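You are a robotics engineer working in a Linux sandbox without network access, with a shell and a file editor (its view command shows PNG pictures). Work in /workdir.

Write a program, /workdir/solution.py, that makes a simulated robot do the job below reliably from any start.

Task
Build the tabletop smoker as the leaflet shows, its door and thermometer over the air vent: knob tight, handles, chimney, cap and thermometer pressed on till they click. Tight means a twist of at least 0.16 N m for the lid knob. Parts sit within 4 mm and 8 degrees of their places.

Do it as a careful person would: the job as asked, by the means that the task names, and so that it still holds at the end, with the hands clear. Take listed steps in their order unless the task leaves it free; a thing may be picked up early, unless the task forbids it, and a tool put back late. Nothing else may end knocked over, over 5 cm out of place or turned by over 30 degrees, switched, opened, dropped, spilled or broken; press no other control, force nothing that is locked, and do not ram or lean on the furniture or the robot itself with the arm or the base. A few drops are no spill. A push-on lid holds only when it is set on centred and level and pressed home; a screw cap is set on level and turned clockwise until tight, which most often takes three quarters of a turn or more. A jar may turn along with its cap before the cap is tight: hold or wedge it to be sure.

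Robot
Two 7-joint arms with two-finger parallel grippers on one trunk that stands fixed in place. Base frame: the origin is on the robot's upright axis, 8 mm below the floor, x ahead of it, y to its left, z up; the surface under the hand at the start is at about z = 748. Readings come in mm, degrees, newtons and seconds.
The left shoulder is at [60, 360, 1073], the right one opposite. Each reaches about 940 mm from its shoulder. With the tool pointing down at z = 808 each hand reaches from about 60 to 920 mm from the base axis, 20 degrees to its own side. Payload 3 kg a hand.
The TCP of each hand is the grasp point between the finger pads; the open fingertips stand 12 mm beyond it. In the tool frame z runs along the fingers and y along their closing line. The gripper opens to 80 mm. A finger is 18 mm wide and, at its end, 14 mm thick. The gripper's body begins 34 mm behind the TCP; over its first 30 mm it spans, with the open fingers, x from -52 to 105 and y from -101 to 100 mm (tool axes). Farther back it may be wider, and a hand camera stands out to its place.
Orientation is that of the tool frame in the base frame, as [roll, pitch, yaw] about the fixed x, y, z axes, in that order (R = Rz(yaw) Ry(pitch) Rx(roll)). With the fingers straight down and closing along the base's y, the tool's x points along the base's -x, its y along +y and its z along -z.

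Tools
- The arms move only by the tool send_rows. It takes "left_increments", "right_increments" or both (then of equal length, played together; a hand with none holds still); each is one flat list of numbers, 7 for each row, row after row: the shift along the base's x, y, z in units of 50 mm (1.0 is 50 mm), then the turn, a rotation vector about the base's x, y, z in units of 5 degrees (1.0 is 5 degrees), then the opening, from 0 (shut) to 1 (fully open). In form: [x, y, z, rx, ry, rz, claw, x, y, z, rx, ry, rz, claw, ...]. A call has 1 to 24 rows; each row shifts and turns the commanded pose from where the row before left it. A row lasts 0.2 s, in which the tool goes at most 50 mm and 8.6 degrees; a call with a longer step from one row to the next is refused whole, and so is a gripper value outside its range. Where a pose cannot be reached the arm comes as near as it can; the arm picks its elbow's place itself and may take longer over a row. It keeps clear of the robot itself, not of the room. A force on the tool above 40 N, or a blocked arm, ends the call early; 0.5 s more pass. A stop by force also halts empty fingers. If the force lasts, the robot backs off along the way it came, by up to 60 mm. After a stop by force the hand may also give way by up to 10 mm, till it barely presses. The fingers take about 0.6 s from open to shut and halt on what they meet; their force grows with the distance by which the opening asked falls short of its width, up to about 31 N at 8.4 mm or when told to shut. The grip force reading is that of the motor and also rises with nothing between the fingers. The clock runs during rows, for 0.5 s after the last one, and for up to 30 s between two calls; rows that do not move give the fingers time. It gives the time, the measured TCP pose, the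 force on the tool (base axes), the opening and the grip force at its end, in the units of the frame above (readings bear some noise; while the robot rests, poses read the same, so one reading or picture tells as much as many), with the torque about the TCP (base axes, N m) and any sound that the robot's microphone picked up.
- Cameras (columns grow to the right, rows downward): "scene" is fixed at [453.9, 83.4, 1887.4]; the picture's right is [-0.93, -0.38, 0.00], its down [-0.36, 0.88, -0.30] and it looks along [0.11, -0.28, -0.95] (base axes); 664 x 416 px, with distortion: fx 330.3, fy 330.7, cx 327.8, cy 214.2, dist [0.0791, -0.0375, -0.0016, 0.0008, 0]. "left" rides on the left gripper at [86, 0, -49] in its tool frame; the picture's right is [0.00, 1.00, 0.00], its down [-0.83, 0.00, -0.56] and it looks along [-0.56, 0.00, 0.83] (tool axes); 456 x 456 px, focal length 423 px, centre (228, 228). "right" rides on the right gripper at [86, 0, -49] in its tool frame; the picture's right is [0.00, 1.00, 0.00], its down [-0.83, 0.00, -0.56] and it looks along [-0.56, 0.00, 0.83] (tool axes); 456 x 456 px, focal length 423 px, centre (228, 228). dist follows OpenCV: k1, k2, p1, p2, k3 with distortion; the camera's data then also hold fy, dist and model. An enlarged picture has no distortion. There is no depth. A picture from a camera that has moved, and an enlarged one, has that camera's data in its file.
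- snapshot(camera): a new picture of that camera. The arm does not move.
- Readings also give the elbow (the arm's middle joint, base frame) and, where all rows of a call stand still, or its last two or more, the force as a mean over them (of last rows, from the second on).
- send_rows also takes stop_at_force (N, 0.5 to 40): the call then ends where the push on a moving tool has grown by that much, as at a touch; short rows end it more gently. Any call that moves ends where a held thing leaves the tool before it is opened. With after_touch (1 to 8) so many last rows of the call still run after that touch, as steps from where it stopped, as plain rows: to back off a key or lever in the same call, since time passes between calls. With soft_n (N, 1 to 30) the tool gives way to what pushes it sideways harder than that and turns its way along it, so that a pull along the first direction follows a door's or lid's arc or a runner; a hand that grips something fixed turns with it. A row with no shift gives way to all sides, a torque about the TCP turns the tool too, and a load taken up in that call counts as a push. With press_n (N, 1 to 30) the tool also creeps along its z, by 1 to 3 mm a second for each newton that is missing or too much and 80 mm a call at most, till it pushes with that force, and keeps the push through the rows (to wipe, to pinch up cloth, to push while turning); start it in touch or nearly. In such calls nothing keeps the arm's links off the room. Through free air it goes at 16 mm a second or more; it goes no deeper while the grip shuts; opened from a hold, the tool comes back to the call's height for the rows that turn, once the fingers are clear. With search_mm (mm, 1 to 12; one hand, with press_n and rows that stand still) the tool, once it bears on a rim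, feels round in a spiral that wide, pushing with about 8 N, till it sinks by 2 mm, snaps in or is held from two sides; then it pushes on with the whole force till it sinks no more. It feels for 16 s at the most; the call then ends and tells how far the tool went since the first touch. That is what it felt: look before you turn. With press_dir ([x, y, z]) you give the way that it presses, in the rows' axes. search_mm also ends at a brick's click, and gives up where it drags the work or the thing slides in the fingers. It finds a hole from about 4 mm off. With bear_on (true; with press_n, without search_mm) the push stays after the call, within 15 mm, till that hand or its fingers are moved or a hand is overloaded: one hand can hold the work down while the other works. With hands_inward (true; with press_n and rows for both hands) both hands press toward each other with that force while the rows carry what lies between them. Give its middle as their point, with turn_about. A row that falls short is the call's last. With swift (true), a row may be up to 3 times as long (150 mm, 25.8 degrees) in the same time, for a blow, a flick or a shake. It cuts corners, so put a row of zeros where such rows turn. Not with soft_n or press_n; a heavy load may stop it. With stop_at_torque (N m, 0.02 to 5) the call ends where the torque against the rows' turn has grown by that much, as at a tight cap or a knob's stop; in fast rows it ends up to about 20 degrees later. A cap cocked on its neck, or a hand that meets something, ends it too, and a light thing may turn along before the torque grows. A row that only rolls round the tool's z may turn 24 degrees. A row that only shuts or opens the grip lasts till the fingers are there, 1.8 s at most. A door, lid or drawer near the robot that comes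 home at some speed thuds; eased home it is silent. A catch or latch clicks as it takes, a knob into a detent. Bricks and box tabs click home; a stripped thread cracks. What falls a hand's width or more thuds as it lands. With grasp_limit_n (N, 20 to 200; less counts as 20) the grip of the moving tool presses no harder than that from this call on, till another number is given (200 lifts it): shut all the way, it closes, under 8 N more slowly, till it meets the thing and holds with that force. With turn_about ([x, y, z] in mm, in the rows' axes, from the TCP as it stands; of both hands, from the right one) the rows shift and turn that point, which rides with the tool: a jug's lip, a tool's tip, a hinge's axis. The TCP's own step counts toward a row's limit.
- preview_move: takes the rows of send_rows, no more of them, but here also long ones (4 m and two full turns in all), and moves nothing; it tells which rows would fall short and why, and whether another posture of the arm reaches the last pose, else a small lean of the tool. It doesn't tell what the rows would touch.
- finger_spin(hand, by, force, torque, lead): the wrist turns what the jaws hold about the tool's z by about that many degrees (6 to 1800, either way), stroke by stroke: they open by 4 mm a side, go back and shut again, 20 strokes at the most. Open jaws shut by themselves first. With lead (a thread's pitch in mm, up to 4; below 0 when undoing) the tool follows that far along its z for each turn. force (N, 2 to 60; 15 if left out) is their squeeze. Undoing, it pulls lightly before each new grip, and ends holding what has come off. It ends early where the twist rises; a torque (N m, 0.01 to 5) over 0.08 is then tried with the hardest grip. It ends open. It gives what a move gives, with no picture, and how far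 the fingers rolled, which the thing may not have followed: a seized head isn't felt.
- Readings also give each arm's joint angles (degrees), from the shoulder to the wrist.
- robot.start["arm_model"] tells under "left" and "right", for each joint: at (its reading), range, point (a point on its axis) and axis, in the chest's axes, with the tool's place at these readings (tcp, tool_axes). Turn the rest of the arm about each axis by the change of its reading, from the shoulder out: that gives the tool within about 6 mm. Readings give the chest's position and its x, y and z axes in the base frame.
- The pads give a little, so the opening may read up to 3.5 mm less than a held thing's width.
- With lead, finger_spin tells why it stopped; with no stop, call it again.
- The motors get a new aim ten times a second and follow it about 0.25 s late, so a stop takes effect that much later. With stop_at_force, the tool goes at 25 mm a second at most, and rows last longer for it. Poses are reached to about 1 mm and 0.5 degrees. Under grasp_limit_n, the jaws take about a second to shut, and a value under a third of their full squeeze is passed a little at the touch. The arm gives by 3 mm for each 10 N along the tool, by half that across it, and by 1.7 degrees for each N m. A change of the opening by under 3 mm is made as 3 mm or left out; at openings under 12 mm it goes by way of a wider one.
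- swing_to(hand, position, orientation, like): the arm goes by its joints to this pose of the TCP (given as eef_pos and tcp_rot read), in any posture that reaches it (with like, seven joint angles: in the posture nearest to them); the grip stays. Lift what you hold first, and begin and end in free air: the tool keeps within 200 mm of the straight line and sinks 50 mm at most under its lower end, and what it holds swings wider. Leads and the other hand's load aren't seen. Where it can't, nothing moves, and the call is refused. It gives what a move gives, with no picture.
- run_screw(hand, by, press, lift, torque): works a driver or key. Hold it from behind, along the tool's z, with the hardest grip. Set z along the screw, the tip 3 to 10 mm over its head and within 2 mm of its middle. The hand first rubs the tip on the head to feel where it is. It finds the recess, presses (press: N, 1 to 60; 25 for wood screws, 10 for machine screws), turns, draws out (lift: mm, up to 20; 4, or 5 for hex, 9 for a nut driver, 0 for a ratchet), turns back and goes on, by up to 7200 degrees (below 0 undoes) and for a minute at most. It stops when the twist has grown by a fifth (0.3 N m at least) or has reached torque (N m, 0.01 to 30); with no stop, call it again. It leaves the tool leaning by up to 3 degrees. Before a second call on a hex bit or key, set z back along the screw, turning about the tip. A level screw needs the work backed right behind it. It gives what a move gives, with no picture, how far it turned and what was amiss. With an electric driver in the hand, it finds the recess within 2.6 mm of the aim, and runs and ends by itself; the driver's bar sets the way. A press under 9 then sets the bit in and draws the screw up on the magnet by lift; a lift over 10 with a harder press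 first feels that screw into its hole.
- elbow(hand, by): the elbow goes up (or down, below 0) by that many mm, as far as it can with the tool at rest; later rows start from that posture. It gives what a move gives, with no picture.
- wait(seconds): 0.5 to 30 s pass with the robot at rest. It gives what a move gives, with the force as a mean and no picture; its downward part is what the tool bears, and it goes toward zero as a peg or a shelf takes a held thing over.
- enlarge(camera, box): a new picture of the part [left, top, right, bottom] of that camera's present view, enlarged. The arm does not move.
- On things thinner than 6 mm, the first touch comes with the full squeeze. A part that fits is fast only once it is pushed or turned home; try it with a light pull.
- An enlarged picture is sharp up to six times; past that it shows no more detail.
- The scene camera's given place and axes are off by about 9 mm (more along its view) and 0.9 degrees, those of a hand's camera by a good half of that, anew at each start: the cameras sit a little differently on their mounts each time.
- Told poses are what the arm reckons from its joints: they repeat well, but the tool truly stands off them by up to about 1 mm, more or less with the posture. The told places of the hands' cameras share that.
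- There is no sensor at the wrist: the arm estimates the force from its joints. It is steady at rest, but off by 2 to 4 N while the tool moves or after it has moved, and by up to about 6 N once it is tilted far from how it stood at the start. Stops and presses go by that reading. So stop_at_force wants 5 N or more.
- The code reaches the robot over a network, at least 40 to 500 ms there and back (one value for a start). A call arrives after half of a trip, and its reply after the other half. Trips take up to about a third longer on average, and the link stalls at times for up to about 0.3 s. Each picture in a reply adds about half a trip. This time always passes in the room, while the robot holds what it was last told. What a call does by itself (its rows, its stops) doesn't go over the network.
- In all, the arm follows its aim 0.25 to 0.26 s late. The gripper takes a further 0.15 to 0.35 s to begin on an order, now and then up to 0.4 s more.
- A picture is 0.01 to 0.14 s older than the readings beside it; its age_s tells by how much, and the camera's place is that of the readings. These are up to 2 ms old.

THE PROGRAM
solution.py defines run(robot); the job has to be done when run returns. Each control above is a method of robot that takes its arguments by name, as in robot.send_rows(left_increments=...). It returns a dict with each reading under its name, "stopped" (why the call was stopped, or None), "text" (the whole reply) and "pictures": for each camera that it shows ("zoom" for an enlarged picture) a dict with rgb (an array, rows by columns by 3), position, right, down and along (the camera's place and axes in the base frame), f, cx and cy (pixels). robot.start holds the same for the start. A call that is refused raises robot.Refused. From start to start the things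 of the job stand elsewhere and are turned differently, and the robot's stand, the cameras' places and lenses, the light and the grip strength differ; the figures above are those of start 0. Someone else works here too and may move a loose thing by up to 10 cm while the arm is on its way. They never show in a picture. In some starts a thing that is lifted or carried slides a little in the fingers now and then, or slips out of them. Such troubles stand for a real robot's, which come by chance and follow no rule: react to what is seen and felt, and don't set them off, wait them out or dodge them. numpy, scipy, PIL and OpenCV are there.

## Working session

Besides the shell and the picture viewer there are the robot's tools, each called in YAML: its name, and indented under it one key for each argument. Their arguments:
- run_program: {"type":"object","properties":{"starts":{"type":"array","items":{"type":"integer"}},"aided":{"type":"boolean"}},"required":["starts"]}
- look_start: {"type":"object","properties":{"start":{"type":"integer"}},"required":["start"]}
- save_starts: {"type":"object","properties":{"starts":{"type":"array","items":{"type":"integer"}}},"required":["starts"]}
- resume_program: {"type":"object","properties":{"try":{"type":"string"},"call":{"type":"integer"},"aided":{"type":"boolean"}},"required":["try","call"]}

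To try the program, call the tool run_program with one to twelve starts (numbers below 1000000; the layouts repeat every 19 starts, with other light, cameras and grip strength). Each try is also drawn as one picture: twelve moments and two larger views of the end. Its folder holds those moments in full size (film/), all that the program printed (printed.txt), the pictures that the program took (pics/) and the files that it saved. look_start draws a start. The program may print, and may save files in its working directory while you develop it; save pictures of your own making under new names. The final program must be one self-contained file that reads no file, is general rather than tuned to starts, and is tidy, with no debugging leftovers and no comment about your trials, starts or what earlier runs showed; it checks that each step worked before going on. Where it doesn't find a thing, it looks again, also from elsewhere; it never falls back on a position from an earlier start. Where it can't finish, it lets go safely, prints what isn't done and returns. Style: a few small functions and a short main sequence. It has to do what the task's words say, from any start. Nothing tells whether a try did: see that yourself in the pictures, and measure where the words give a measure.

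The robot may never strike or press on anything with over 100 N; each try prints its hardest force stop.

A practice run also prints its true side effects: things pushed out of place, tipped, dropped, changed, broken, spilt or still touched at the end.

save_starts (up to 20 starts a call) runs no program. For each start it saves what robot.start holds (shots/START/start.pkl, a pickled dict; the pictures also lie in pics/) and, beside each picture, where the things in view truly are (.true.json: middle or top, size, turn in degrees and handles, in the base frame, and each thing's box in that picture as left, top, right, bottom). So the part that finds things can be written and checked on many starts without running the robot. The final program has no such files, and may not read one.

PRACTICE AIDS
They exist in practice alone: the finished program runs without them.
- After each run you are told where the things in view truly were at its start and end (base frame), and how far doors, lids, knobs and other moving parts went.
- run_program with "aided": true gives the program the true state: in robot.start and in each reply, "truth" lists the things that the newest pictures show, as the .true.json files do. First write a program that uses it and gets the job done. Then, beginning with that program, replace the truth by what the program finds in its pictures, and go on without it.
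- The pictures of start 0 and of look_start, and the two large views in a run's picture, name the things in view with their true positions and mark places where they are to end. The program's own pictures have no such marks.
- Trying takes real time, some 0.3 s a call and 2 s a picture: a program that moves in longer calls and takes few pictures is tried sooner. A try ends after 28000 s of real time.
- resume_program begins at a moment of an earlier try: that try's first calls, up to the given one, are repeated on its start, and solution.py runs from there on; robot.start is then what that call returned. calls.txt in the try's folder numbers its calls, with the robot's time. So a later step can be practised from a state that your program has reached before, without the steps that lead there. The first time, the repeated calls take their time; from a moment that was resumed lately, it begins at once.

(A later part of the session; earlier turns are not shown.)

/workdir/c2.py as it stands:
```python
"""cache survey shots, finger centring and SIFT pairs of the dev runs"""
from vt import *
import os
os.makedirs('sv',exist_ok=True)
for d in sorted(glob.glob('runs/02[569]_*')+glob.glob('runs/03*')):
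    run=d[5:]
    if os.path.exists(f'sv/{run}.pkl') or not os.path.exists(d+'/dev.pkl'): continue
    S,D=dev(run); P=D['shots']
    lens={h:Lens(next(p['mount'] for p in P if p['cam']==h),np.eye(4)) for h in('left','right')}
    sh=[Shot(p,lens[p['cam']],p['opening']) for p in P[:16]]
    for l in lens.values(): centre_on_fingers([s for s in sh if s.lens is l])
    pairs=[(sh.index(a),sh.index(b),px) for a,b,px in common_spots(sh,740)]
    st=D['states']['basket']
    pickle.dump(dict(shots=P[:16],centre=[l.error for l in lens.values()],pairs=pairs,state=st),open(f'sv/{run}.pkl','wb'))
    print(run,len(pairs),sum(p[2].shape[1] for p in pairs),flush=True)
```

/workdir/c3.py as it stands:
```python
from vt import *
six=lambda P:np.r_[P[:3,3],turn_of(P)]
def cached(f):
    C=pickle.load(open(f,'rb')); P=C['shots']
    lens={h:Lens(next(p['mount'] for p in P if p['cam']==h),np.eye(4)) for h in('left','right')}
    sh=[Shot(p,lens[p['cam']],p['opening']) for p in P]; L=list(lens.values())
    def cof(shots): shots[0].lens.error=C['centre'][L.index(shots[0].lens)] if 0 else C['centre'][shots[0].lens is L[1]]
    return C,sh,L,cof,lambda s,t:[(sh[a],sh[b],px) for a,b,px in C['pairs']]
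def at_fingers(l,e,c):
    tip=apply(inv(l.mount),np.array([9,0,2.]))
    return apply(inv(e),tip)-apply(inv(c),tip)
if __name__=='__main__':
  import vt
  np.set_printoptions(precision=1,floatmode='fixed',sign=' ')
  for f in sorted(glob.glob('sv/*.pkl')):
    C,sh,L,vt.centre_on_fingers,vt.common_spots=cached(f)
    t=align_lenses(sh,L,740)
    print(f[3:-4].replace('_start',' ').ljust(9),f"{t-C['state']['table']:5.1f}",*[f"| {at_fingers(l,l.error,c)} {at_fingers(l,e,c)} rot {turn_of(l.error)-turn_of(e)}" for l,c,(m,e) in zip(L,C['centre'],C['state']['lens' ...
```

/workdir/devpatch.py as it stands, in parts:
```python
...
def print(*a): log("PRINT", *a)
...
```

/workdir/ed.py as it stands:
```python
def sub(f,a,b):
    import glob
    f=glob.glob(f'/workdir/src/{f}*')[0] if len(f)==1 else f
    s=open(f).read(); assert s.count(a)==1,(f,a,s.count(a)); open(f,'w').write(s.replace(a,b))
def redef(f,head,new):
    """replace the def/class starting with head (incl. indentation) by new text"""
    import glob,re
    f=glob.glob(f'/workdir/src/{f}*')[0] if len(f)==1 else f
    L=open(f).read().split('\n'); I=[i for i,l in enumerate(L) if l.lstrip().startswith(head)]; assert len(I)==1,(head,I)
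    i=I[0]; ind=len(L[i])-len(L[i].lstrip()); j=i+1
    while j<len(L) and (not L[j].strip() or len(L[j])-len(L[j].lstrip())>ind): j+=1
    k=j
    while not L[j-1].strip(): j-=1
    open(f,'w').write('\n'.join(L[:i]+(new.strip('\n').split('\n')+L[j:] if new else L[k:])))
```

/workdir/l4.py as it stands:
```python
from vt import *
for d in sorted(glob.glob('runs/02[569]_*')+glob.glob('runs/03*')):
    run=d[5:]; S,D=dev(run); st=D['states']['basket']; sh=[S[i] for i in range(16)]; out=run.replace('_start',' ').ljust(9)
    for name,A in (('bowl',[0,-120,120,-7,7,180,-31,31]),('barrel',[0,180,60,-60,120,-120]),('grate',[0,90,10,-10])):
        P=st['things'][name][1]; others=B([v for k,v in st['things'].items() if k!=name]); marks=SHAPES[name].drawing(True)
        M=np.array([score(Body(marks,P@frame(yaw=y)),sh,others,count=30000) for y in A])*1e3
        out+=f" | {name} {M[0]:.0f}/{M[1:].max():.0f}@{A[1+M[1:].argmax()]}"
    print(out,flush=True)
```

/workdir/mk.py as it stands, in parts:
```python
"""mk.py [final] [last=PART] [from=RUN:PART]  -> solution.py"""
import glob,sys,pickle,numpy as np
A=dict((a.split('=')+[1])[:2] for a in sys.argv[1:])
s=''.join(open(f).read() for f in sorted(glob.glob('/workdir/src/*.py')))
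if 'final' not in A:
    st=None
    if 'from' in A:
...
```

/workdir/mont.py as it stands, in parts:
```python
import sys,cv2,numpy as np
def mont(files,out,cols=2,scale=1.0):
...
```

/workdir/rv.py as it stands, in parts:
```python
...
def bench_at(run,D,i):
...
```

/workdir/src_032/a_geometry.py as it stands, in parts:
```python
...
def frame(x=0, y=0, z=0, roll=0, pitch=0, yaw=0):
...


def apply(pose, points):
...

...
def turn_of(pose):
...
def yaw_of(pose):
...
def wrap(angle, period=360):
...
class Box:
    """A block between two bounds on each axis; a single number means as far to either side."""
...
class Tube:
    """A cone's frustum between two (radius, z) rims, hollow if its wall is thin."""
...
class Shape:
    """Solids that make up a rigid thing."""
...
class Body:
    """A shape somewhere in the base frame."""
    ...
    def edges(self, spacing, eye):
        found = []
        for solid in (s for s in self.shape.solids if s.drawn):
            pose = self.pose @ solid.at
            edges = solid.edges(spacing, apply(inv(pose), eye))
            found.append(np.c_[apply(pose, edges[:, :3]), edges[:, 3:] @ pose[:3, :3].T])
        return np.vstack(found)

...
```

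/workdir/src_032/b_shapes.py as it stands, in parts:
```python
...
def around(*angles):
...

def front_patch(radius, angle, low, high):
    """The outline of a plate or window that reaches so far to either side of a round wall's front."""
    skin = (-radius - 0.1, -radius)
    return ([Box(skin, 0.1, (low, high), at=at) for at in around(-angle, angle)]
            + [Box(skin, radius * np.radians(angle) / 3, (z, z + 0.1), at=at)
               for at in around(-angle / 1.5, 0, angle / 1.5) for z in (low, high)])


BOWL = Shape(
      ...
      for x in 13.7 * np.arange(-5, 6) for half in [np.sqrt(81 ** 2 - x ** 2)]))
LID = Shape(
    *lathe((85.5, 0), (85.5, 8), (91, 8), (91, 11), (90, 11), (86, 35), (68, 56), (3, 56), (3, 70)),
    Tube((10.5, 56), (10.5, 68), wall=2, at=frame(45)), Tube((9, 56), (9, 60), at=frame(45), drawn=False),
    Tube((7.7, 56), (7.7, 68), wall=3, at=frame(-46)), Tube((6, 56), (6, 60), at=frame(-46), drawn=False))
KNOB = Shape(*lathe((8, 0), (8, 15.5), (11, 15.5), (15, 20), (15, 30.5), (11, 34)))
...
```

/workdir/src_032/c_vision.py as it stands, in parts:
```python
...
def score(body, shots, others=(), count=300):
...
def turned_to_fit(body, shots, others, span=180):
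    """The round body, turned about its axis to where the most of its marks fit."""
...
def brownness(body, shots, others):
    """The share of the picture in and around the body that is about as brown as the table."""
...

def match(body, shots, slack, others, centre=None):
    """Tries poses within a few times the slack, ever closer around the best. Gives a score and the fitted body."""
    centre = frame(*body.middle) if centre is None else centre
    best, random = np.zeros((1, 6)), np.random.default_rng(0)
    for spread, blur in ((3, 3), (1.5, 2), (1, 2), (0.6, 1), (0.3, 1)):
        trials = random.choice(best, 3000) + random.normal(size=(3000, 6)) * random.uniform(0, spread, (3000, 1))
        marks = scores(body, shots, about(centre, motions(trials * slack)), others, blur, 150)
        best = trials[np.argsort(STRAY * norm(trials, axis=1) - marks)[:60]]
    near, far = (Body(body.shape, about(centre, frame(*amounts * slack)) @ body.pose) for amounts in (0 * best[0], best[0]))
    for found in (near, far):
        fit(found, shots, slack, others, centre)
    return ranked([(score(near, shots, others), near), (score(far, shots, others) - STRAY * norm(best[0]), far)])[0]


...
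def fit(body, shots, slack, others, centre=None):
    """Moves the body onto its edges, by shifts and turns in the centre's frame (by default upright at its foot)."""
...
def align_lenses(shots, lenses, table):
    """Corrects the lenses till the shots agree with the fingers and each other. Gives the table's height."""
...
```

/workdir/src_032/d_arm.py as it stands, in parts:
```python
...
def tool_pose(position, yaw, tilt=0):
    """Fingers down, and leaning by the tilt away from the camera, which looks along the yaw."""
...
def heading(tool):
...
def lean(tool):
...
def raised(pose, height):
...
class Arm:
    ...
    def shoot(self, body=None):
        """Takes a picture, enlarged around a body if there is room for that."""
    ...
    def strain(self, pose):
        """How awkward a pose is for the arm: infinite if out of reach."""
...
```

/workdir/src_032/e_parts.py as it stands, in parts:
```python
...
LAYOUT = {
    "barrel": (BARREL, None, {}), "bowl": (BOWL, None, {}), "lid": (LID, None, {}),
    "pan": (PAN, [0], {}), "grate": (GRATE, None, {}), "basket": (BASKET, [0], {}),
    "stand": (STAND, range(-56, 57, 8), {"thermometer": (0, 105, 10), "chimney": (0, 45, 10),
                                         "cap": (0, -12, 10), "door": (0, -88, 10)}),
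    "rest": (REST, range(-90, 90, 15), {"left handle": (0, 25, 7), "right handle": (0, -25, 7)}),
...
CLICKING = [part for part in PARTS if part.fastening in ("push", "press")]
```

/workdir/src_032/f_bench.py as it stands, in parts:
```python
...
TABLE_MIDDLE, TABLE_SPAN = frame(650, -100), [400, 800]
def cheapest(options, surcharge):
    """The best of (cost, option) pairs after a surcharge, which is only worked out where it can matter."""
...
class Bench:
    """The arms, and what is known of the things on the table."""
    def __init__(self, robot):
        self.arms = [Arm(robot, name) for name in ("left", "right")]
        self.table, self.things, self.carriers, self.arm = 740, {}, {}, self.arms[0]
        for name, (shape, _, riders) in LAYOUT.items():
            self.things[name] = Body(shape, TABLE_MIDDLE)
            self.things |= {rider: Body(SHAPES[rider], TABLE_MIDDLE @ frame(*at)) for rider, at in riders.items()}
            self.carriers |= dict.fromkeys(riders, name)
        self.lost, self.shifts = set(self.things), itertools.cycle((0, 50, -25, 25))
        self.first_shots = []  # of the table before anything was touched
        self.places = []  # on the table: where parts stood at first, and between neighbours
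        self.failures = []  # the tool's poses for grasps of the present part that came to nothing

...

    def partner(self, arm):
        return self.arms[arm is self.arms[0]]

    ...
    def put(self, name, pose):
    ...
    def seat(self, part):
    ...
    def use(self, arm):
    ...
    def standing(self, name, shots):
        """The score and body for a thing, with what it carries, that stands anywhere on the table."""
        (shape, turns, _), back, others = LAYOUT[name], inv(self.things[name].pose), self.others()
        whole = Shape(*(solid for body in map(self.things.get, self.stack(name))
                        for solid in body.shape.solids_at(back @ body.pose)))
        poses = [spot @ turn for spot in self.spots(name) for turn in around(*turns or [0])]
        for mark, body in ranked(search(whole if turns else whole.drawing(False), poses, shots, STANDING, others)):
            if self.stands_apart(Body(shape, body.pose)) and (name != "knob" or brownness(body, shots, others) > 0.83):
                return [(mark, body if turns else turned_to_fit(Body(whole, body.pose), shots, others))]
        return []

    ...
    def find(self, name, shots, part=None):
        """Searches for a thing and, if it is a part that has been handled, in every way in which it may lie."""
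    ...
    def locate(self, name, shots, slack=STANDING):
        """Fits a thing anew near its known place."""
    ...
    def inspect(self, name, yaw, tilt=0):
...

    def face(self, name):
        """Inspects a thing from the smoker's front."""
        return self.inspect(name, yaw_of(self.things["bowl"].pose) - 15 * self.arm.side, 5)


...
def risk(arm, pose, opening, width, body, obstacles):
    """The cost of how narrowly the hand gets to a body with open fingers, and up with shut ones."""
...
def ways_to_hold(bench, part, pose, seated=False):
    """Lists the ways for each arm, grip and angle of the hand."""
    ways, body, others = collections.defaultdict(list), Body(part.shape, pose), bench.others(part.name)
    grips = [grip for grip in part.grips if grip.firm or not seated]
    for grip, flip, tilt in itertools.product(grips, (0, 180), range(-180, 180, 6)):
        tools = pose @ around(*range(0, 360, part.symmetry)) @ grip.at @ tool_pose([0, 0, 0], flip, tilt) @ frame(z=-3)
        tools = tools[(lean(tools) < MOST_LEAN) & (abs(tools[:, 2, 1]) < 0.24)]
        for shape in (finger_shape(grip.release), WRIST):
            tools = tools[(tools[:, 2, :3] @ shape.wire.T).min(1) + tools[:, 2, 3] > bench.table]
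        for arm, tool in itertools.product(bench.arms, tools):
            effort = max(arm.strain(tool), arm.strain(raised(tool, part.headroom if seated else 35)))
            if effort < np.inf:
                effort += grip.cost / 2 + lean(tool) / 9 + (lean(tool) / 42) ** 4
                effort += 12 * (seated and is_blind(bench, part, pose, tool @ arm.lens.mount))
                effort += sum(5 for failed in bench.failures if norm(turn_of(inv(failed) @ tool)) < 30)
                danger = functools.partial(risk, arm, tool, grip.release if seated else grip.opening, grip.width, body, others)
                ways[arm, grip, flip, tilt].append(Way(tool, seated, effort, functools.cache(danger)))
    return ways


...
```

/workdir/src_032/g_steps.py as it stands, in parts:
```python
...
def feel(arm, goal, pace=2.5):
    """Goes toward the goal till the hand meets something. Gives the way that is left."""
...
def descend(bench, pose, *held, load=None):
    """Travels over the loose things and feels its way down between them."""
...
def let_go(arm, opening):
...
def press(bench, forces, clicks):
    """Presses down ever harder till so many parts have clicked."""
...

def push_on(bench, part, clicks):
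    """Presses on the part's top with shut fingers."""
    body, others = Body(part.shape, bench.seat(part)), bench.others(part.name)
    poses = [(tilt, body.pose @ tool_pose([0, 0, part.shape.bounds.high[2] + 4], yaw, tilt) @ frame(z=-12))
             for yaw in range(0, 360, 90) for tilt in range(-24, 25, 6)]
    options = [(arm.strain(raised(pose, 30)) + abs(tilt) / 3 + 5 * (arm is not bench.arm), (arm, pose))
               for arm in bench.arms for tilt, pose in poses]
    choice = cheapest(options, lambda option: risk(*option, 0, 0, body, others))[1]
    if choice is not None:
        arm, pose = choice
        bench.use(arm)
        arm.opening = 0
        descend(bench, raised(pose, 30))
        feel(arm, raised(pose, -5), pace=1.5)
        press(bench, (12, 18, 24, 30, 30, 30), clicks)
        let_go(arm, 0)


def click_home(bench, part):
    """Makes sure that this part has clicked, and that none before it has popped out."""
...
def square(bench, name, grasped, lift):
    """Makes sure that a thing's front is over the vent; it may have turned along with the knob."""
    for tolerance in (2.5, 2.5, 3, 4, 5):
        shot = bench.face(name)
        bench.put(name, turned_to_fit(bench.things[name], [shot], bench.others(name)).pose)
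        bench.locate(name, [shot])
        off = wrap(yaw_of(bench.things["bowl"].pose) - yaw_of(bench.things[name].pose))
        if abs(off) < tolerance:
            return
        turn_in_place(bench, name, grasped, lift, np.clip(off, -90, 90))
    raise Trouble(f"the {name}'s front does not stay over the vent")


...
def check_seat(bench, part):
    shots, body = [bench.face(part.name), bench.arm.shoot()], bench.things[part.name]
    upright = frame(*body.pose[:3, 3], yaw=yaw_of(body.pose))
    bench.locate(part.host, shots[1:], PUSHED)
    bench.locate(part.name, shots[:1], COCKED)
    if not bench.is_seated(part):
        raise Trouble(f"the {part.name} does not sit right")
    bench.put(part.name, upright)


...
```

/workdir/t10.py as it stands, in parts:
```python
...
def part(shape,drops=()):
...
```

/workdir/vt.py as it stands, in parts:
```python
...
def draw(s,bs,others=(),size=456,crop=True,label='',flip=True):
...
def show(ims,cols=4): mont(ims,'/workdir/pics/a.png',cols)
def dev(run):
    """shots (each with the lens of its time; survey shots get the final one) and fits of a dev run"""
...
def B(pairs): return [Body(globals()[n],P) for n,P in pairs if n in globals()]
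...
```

View /workdir/pics/a.png

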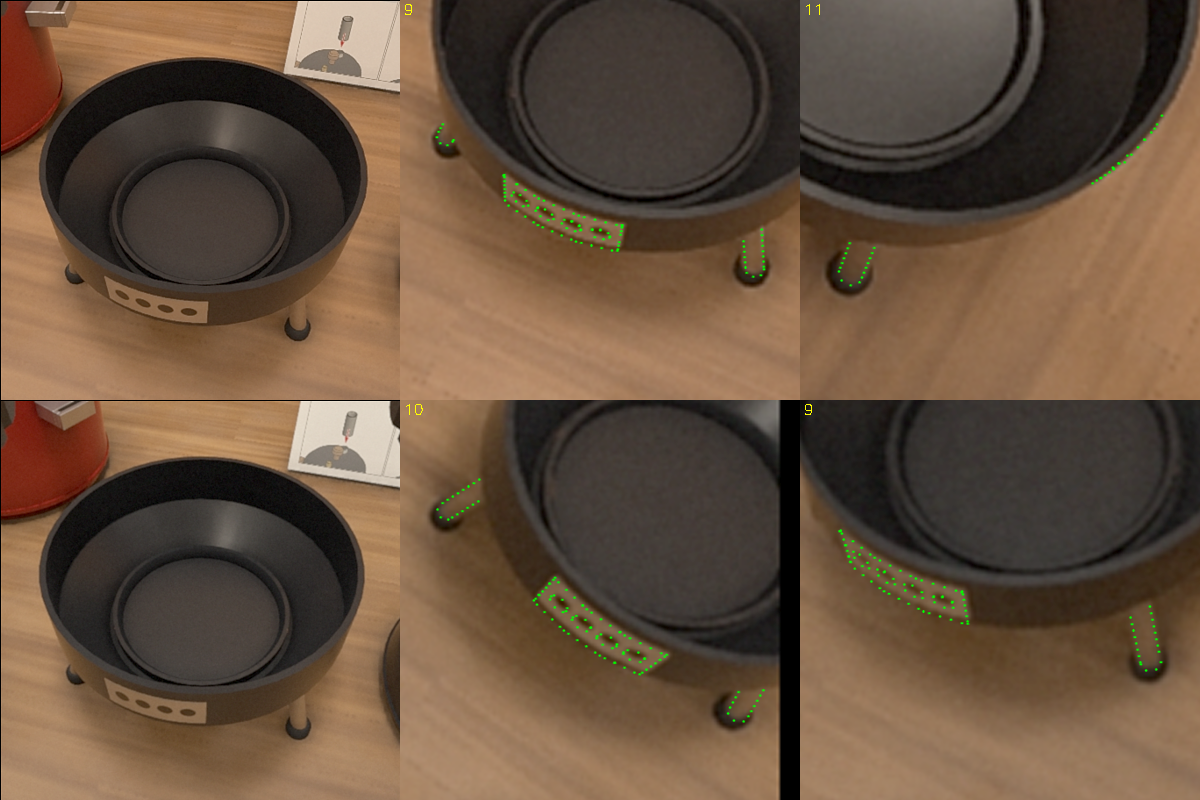

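```bash
cd /workdir && export OMP_NUM_THREADS=1 OPENBLAS_NUM_THREADS=1 && python3 - <<'EOF'
from ed import *
sub('a','''            edges = solid.edges(spacing, apply(inv(pose), eye))
            found.append(np.c_[apply(pose, edges[:, :3]), edges[:, 3:] @ pose[:3, :3].T])
''','''            sight = apply(inv(pose), eye)
            edges = solid.edges(spacing, sight)
            if np.ptp(edges[:, 2]) > 0.5 or sight[2] > 0.22 * norm(sight):  # flat marks don't show edge on
                found.append(np.c_[apply(pose, edges[:, :3]), edges[:, 3:] @ pose[:3, :3].T])
''')
redef('b','def front_patch','''
def front_patch(radius, angle, low, high):
    """The outline of a plate or window that reaches so far to either side of a round wall's front."""
    wall = frame(-radius, pitch=-90)
    return ([Box((low, high), 0.1, (0, 0.1), at=at @ wall) for at in around(-angle, angle)]
            + [Box((z, z + 0.1), radius * np.radians(angle) / 3, (0, 0.1), at=at @ wall)
               for at in around(-angle / 1.5, 0, angle / 1.5) for z in (low, high)])
''')
sub('b','''LID = Shape(
''','''GROMMET = Tube((7.7, 56), (7.7, 68), wall=3, at=frame(-46))
LID = Shape(
''')
sub('b','''    Tube((7.7, 56), (7.7, 68), wall=3, at=frame(-46)), Tube((6''','''    GROMMET, Tube((6''')
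sub('c','''def match(body''','''def brass_ahead(lid, shots, others):
    """The lid, turned half round if that brings its grommet onto the browner of its two rings."""
    pose = max(lid.pose @ around(0, 180), key=lambda pose: brownness(Body(Shape(GROMMET), pose), shots, others))
    return Body(lid.shape, pose)


def match(body''')
sub('f','''                return [(mark, body if turns else turned_to_fit(Body(whole, body.pose), shots, others))]
''','''                body = body if turns else turned_to_fit(Body(whole, body.pose), shots, others)
                return [(mark, brass_ahead(body, shots, others) if shape is LID else body)]
''')
redef('f','def face(','''
    def face(self, name, spun=False):
        """Inspects a thing from the smoker's front; one that may have spun is tried at every turn."""
        shot = self.inspect(name, yaw_of(self.things["bowl"].pose) - 15 * self.arm.side, 5)
        if spun:
            self.put(name, turned_to_fit(self.things[name], [shot], self.others(name)).pose)
            self.locate(name, [shot])
        return shot
''')
sub('g','''        shot = bench.face(name)
        bench.put(name, turned_to_fit(bench.things[name], [shot], bench.others(name)).pose)
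        bench.locate(name, [shot])
''','''        bench.face(name, spun=True)
''')
sub('g','[bench.face(part.name), bench.arm.shoot()]','[bench.face(part.name, spun=part.shape is LID), bench.arm.shoot()]')
sub('f','''    def partner(self, arm):''','''    def distrust(self, tool):
        """What a pose costs for being like others that came to nothing."""
        return sum(5 for failed in self.failures if norm(turn_of(inv(failed) @ tool)) < 30)

    def partner(self, arm):''')
sub('f','''                effort += grip.cost / 2 + lean(tool) / 9 + (lean(tool) / 42) ** 4
''','''                effort += grip.cost / 2 + lean(tool) / 9 + (lean(tool) / 42) ** 4 + bench.distrust(tool)
''')
sub('f','''                effort += sum(5 for failed in bench.failures if norm(turn_of(inv(failed) @ tool)) < 30)
''','')
sub('f',"the tool's poses for grasps of the present part that came to nothing","the tool's poses in which work on the present part came to nothing")
redef('g','def push_on','''
def push_on(bench, part, clicks):
    """Presses on the middle of the part's top with shut fingers, or with their lower edge if they lean."""
    body, others, top = Body(part.shape, bench.seat(part)), bench.others(part.name), part.shape.bounds.high[2]
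    poses = [body.pose @ tool_pose([0, 0, top + 3], yaw, tilt) @ frame(x=-7.5 * np.sign(tilt), z=-12)
             for yaw in range(0, 360, 90) for tilt in range(-24, 25, 6)]
    options = [(arm.strain(raised(pose, 30)) + lean(pose) / 3 + 5 * (arm is not bench.arm) + bench.distrust(pose),
                (arm, pose)) for arm in bench.arms for pose in poses]
    choice = cheapest(options, lambda option: risk(*option, 0, 0, body, others))[1]
    if choice is not None:
        arm, pose = choice
        bench.use(arm)
        arm.opening = 0
        descend(bench, raised(pose, 30))
        feel(arm, raised(pose, -4), pace=1.5)
        press(bench, (12, 18, 24, 30, 30, 30), clicks)
        let_go(arm, 0)
        bench.failures += [pose] * (bench.clicks < clicks)
''')
EOF
timeout 575 python3 l4.py | sed 's/ | grate.*//' | paste - - 
```

```text
025 22    | bowl 19/10@120 | barrel 114/92@180	025 23    | bowl 19/11@120 | barrel 108/89@180
025 24    | bowl 20/10@120 | barrel 112/98@180	025 29    | bowl 22/12@120 | barrel 93/60@180
025 30    | bowl 19/9@-7 | barrel 40/13@180	025 34    | bowl 22/12@-120 | barrel 49/22@180
025 35    | bowl 17/8@120 | barrel 74/49@180	025 36    | bowl 19/10@120 | barrel 114/96@180
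026 21    | bowl 19/10@120 | barrel 110/91@180	026 25    | bowl 20/9@7 | barrel 86/59@180
026 26    | bowl 19/10@7 | barrel 81/50@180	026 28    | bowl 21/10@-7 | barrel 89/64@180
026 31    | bowl 18/10@120 | barrel 115/98@180	026 32    | bowl 14/7@-120 | barrel 85/53@180
026 37    | bowl 21/12@120 | barrel 104/76@180	026 42    | bowl 20/11@120 | barrel 107/87@180
029 1007  | bowl 16/9@7 | barrel 72/49@180	029 1015  | bowl 17/10@-7 | barrel 91/60@180
029 1018  | bowl 10/6@120 | barrel 83/57@180	029 2027  | bowl 14/7@-120 | barrel 81/51@180
029 2033  | bowl 17/9@7 | barrel 79/54@180	029 27    | bowl 17/10@7 | barrel 90/61@180
029 32    | bowl 15/7@-120 | barrel 86/54@180	029 33    | bowl 15/7@-7 | barrel 56/23@180
030 1018  | bowl 10/7@120 | barrel 83/57@180	030 2033  | bowl 17/9@-7 | barrel 78/53@180
030 32    | bowl 14/7@-120 | barrel 86/54@180	030 38    | bowl 13/7@-7 | barrel 52/29@180
030 39    | bowl 17/9@120 | barrel 113/97@180	030 40    | bowl 18/10@120 | barrel 111/92@180
030 43    | bowl 16/9@120 | barrel 105/92@180	030 45    | bowl 21/11@120 | barrel 66/42@180
031 100   | bowl 20/10@120 | barrel 111/97@180	031 101   | bowl 20/11@-7 | barrel 91/62@180
031 102   | bowl 22/12@120 | barrel 73/47@180	031 103   | bowl 16/9@7 | barrel 82/56@180
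031 104   | bowl 21/10@7 | barrel 95/69@180	031 105   | bowl 20/11@120 | barrel 85/55@180
031 106   | bowl 19/10@-120 | barrel 40/14@180	031 107   | bowl 17/9@120 | barrel 112/95@180
032 108   | bowl 13/7@-7 | barrel 48/22@180	032 109   | bowl 15/8@7 | barrel 56/23@180
032 110   | bowl 22/12@-120 | barrel 53/22@180	032 111   | bowl 18/10@120 | barrel 80/53@180
032 112   | bowl 20/11@120 | barrel 116/97@180	032 113   | bowl 19/12@120 | barrel 104/77@180
032 114   | bowl 12/7@120 | barrel 45/28@180	032 115   | bowl 20/11@120 | barrel 114/98@180
```

```bash
cd /workdir && export OMP_NUM_THREADS=1 OPENBLAS_NUM_THREADS=1 && python3 - <<'EOF'
from ed import *
sub('a','or sight[2] > 0.22','or abs(sight[2]) > 0.22')
EOF
sed -i "s#glob.glob('runs/02\[569\]_\*')+glob.glob('runs/03\*')#glob.glob('runs/030*')#" l4.py; python3 l4.py | sed 's/ | grate.*//' | paste - - ; cat > l6.py <<'EOF'
from vt import *
R=[]
for d in sorted(glob.glob('runs/032*')):
    run=d[5:]; S,D=dev(run)
    for k,f in enumerate(D['fits']):
        if f['shape'] in('BOWL','BARREL') and f['who']=='locate' and (f['shape']=='BOWL' or f['part'] in('barrel','door')):
            sh,others,slack=[S[i] for i in f['shots']],B(f['others']),f['slack']
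            mark,body=match(Body(globals()[f['shape']],f['before']),sh,slack,others); body=turned_to_fit(body,sh,others,span=2*slack[5]); fit(body,sh,slack,others)
            R.append((norm((body.pose-f['pose'])[:3,3]),abs(yaw_of(body.pose@inv(f['pose']))),mark,score(body,sh[-1:],others)))
R=np.array(R); print(len(R),R.max(0),R.min(0),R.mean(0))
EOF
python3 l6.py; (python3 c6.py start101 start113 030_start1018 > c6.out 2>&1 &) ; sleep 400; cat c6.out
```

```text
030 1018  | bowl 10/7@120 | barrel 83/56@180	030 2033  | bowl 17/9@-7 | barrel 78/52@180
030 32    | bowl 14/7@-120 | barrel 86/52@180	030 38    | bowl 13/7@-7 | barrel 53/29@180
030 39    | bowl 17/9@120 | barrel 114/94@180	030 40    | bowl 18/10@120 | barrel 112/89@180
030 43    | bowl 16/9@120 | barrel 107/90@180	030 45    | bowl 21/11@120 | barrel 67/41@180
80 [0.7  1.74 0.46 0.45] [0.   0.   0.28 0.24] [0.05 0.09 0.37 0.36]
030_start1018 157s  -0.0 | [-0.0 -0.0  0.0] rot [-0.0 -0.0  0.0] | [-0.0  0.0  0.0] rot [-0.0  0.0 -0.0] lost {'knob'} {'knob'} max move (np.float64(0.1), 'barrel')
031_start101 162s  -0.0 | [-0.0 -0.0  0.0] rot [-0.0 -0.0 -0.0] | [-0.0 -0.0 -0.0] rot [ 0.0  0.0 -0.0] lost set() set() max move (np.float64(0.5), 'pan')
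```

```bash
cd /workdir && export OMP_NUM_THREADS=1 OPENBLAS_NUM_THREADS=1 && cat c6.out | tail -1; python3 - <<'EOF'
from vt import *
ims=[]
for run in('032_start108','032_start109'):
    S,D=dev(run)
    for f in D['fits']:
        if f['shape']=='DOOR' and (f['who']=='held' or len(f['shots'])==1 and f['slack'][5]==8): ims.append(draw(S[f['shots'][-1]],[],size=360,label=run[9:]))
show(ims,3)
EOF
```

```text
031_start101 162s  -0.0 | [-0.0 -0.0  0.0] rot [-0.0 -0.0 -0.0] | [-0.0 -0.0 -0.0] rot [ 0.0  0.0 -0.0] lost set() set() max move (np.float64(0.5), 'pan')
```

View /workdir/pics/a.png

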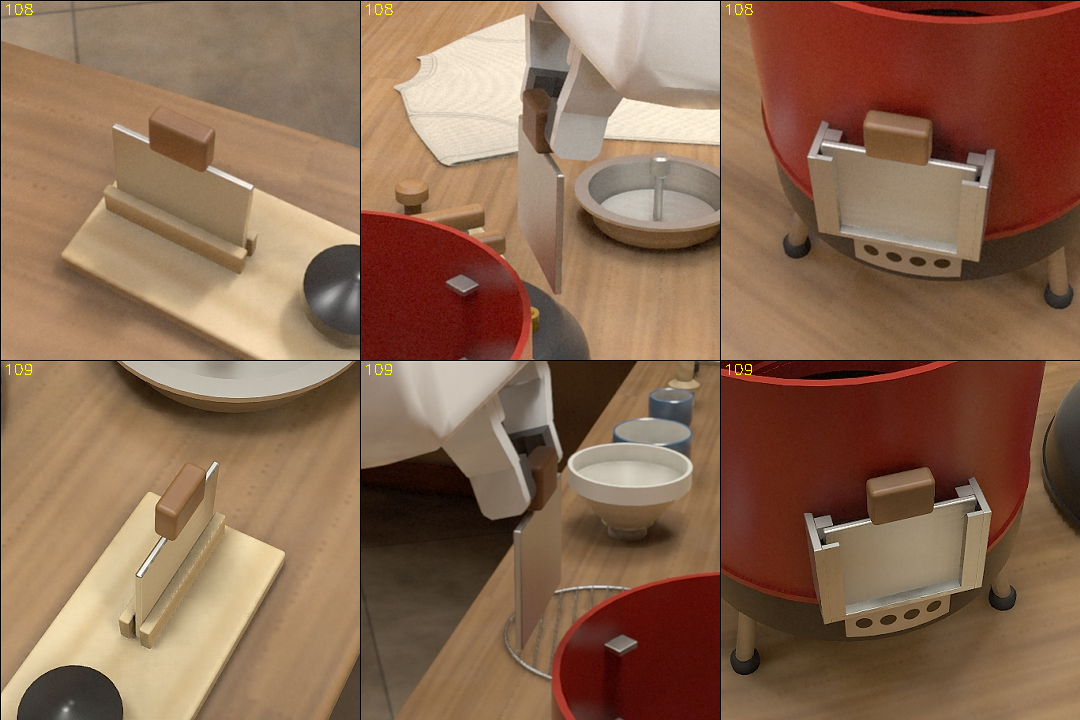

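```bash
cd /workdir && export OMP_NUM_THREADS=1 OPENBLAS_NUM_THREADS=1 && sleep 45; tail -1 c6.out; cat > c7.py <<'EOF'
from c3 import *
import vt
for f in sorted(glob.glob('sv/*.pkl')):
    if len(sys.argv)>1 and not any(a+'.' in f for a in sys.argv[1:]): continue
    C,sh,L,_,vt.common_spots=cached(f)
    b=Bench.__new__(Bench); b.table,b.things,b.carriers=740,{},{}
    for name, (shape, _, riders) in LAYOUT.items(): b.things[name] = Body(shape, TABLE_MIDDLE)
    b.lost=set(b.things); b.table=align_lenses(sh,L,740)
    for n in('barrel','bowl','lid'): b.find(n,sh)
    print(f,[round(yaw_of(b.things[n].pose)) for n in('barrel','bowl','lid')],[round(yaw_of(C['state']['things'][n][1])) for n in('barrel','bowl','lid')],flush=True)
EOF
python3 c2.py >/dev/null; python3 c7.py start101 start113 start114 start1015; cat fk.py | head -c 1500
```

```text
031_start101 162s  -0.0 | [-0.0 -0.0  0.0] rot [-0.0 -0.0 -0.0] | [-0.0 -0.0 -0.0] rot [ 0.0  0.0 -0.0] lost set() set() max move (np.float64(0.5), 'pan')
sv/029_start1015.pkl [20, 24, 30] [19, 24, 30]
sv/031_start101.pkl [24, 28, 19] [24, 28, -162]
from rv import *
class Sim(Fake):
    def __init__(s,n): super().__init__(n); s.st=dict(s.start,stopped=None); s.n=0; s.w=30
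    def send_rows(s,**k):
        h='left' if 'left_increments' in k else 'right'; P=frame(*s.st[h+'_eef_pos'],*s.st[h+'_tcp_rot'])
        for r in np.reshape(k[h+'_increments'],(-1,7))[:2 if s.n>21 and 'stop_at_torque' in k else 99]:
            assert norm(r[:3])<=1 and norm(r[3:6])*5<=8.6 and 0<=r[6]<=1,r
            P[:3,3]+=r[:3]*50; P[:3,:3]=Rotation.from_rotvec(r[3:6]*5,degrees=True).as_matrix()@P[:3,:3]
        s.n+='stop_at_torque' in k
        s.st.update({h+'_eef_pos':P[:3,3],h+'_tcp_rot':Rotation.from_matrix(P[:3,:3]).as_euler('xyz',degrees=True),h+'_width':max(s.w,r[6]*80),'stopped':'torque' if s.n>22 and 'stop_at_torque' in k else None})
        if V: print(h,len(k[h+'_increments'])//7,P[:3,3],round(heading(P)),round(lean(P)),r[6]*80)
        return s.st
import rv; rv.Fake=Sim; V=0
S,D=dev('026_start28'); I=[i for i,p in enumerate(D['shots']) if 'square' in p['tag']]; print(I); b,p=bench_at('026_start28',D,I[0]); b.face=lambda n:S[I[0]]
b.carriers['knob']='lid'
tighten(b); print(b.arm.robot.n); V=1
b.arm.robot.w=69; turn_in_place(b,'barrel',HANDLE,0,6); b.arm.robot.w=30; turn_in_place(b,'lid',KNOB,3,90)Traceback (most recent call last):
  File "/workdir/c2.py", line 11, in <module>
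    for l in lens.values(): centre_on_fingers([s for s in sh if s.lens is l])
                            ~~~~~~~~~~~~~~~~~^^^^^^^^^^^^^^^^^^^^^^^^^^^^^^^^
TypeError: centre_on_fingers() missing 2 required positional arguments: 'shots' and 'span'
```

```bash
cd /workdir && export OMP_NUM_THREADS=1 OPENBLAS_NUM_THREADS=1 && sed -i 's/centre_on_fingers(\[s for s in sh if s.lens is l\])/centre_on_fingers(l,sh,18)/' c2.py && python3 c2.py >/dev/null; python3 c7.py start113 start114; cat rv.py | head -c 1500; cat > p1.py <<'EOF'
from rv import *
import vt
class Got(Exception): pass
def cheap(o,s):
    r=_c(o,s); raise Got(r)
_c=vt.cheapest; vt.cheapest=cheap
for d in sorted(glob.glob('runs/03[012]*')):
    run=d[5:]; S,D=dev(run); out=run.replace('_start',' ').ljust(9)
    for part in CLICKING:
        i=max(i for i,p in enumerate(D['shots']) if p['tag'].startswith(part.name)); b,p=bench_at(run,D,i)
        try: push_on(b,part,1)
        except Got as g:
            c,ch=g.args[0]; out+=f" | {part.name[:2]} "+(f"{ch[0].name[0]} {lean(ch[1]):2.0f} y{wrap(heading(ch[1])-yaw_of(b.seat(part)),180):3.0f} c{c:3.0f}" if ch else 'NONE')
    print(out,flush=True)
EOF
python3 p1.py
```

```text
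sv/032_start113.pkl [27, 14, 26] [28, 14, -154]
sv/032_start114.pkl [-54, -28, -10] [-54, -29, -10]
"""helpers to replay reviews"""
from vt import *
class Fake:
    Refused=Exception
    def __init__(s,n): s.start=pickle.load(open(f'/workdir/shots/{n%19}/start.pkl','rb'))
def reviews(D):
    R=[]
    for i,p in enumerate(D['shots']):
        if 'review' in p['tag']:
            if R and R[-1][-1]==i-1 and sum('overview' in D['shots'][j]['tag'] for j in R[-1])<16: R[-1].append(i)
            else: R.append([i])
    return R
def bench_at(run,D,i):
    b=Bench(Fake(int(run.split('start')[1]))); p=D['shots'][i]; part=p['tag'].split(':')[0]; st=D['states'][part]
    for k,(n,P) in D['states']['basket']['things'].items(): b.things[k].pose=P
    b.lost=set(); b.note_places(); b.table=p['table']; b.carriers=dict(st['carriers'])
    for k,(n,P) in list(st['things'].items())+list(p['things'].items()): b.things[k].pose=P
    b.lost=set(b.things)-set(p['things'])
    for a,(m,e) in zip(b.arms,st['lens']): a.lens.error=e
    return b,next(q for q in PARTS if q.name==part)
def desc(b): return f"{b.middle.round()} t{180-lean(b.pose):.0f}"
if __name__=='__main__':
    run=sys.argv[1]; S,D=dev(run); R=reviews(D); print([(k,D['shots'][r[0]]['tag'].split(':')[0],len(r)) for k,r in enumerate(R)])
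    old=[S[i] for i in range(16)]
    for k in eval(sys.argv[2]):
        b,p=bench_at(run,D,R[k][0]); shots=[S[i] for i in R[k]]; b.carriers.pop(p.name,None); b.lost.add(p.name); b.first_shots=old; t=time.time()
        f=(b.standing(p.name,shots) if p.name in LAYOUT else [])+b.fallen(p,shots)
      030 1018  | le r  0 y-90 c  5 | ri r  0 y-90 c  5 | ch r  0 y-90 c  5 | ca r  0 y-90 c  5 | th r  0 y  0 c  6
030 2033  | le l  0 y 90 c  0 | ri l  0 y 90 c  0 | ch l  0 y 90 c  0 | ca l  0 y 90 c  0 | th l  0 y  0 c  1
030 32    | le l  0 y 90 c  0 | ri l  0 y-90 c  0 | ch l  0 y 90 c  0 | ca l  0 y 90 c  0 | th l  0 y  0 c  1
030 38    | le r  0 y-90 c  5 | ri r  0 y-90 c  5 | ch r  0 y-90 c  5 | ca r  0 y-90 c  5 | th r  0 y  0 c  6
030 39    | le l  0 y 90 c  0 | ri r  0 y-90 c  5 | ch l 12 y -0 c  5 | ca l 12 y -0 c  7 | th l  0 y  0 c  1
030 40    | le l  0 y 90 c  0 | ri r  6 y -0 c  8 | ch l 18 y-90 c  6 | ca l 18 y-90 c  6 | th l  0 y  0 c  1
030 43    | le l  0 y 90 c  0 | ri l 12 y-90 c  4 | ch l  0 y 90 c  1 | ca l  6 y-90 c  2 | th l  0 y  0 c  1
030 45    | le l  0 y 90 c  0 | ri r  0 y-90 c  5 | ch r 18 y -0 c 11 | ca r 18 y  0 c 11 | th r  0 y  0 c  5
031 100   | le l  1 y 90 c  0 | ri l 11 y-90 c  4 | ch l  6 y-90 c  2 | ca l  6 y-90 c  3 | th l  0 y  0 c  1
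031 101   | le l  0 y 90 c  0 | ri r  0 y  0 c  5 | ch l 18 y-90 c  8 | ca l 24 y-90 c  8 | th l  6 y -0 c  3
031 102   | le l  0 y 90 c  0 | ri r  0 y-90 c  5 | ch r 18 y -0 c 11 | ca r 18 y  0 c 11 | th r  0 y  0 c  5
031 103   | le l  0 y 90 c  0 | ri l  0 y 90 c  0 | ch l  0 y 90 c  0 | ca l  0 y 90 c  0 | th l  0 y  0 c  1
031 104   | le l  0 y 90 c  0 | ri l  0 y 90 c  0 | ch l  0 y 90 c  0 | ca l  0 y 90 c  0 | th l  0 y  0 c  1
031 105   | le l  0 y 90 c  0 | ri r  0 y-90 c  5 | ch l 12 y  0 c  6 | ca l 18 y  0 c  7 | th l  0 y  0 c  1
031 106   | le l 12 y  0 c  4 | ri r  0 y-90 c  5 | ch r  0 y-90 c  5 | ca r  0 y-90 c  5 | th l 12 y  0 c  4
031 107   | le l  0 y 90 c  0 | ri r  0 y-90 c  5 | ch l 18 y-90 c  6 | ca l 18 y  0 c  8 | th l  0 y  0 c  1
032 108   | le r  0 y-90 c  5 | ri r  0 y  0 c  5 | ch r  0 y-90 c  5 | ca r  0 y-90 c  5 | th r  0 y  0 c  5
032 109   | le r  0 y-90 c  5 | ri r  0 y-90 c  5 | ch r  0 y-90 c  5 | ca r  0 y-90 c  5 | th r  0 y  0 c  6
032 110   | le l 18 y  0 c  7 | ri r  0 y-90 c  5 | ch r 24 y -0 c 17 | ca r 24 y -0 c 18 | th l 12 y -0 c  5
032 111   | le l  0 y 90 c  0 | ri r  0 y 90 c  5 | ch l 18 y -0 c  7 | ca l 18 y -0 c  7 | th l  0 y  0 c  1
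032 112   | le l  0 y 90 c  0 | ri r 12 y  0 c  9 | ch l 24 y -0 c  9 | ca l 24 y -0 c 10 | th l  0 y  0 c  1
032 113   | le l  0 y 90 c  0 | ri r  0 y-90 c  5 | ch l 23 y -0 c  9 | ca l 24 y -0 c  9 | th l  0 y  0 c  1
032 114   | le r  0 y-90 c  5 | ri r  0 y-90 c  5 | ch r  0 y-90 c  5 | ca r  0 y-90 c  5 | th r  0 y  0 c  6
032 115   | le l  0 y 90 c  0 | ri r  0 y-90 c  5 | ch l 12 y -0 c  5 | ca l 12 y -0 c  5 | th l  0 y  0 c  1
```

```bash
cd /workdir && export OMP_NUM_THREADS=1 OPENBLAS_NUM_THREADS=1 && pkill -f c6.py; cp -r src src_033 && python3 mk.py
```

```text
1669 lines
```

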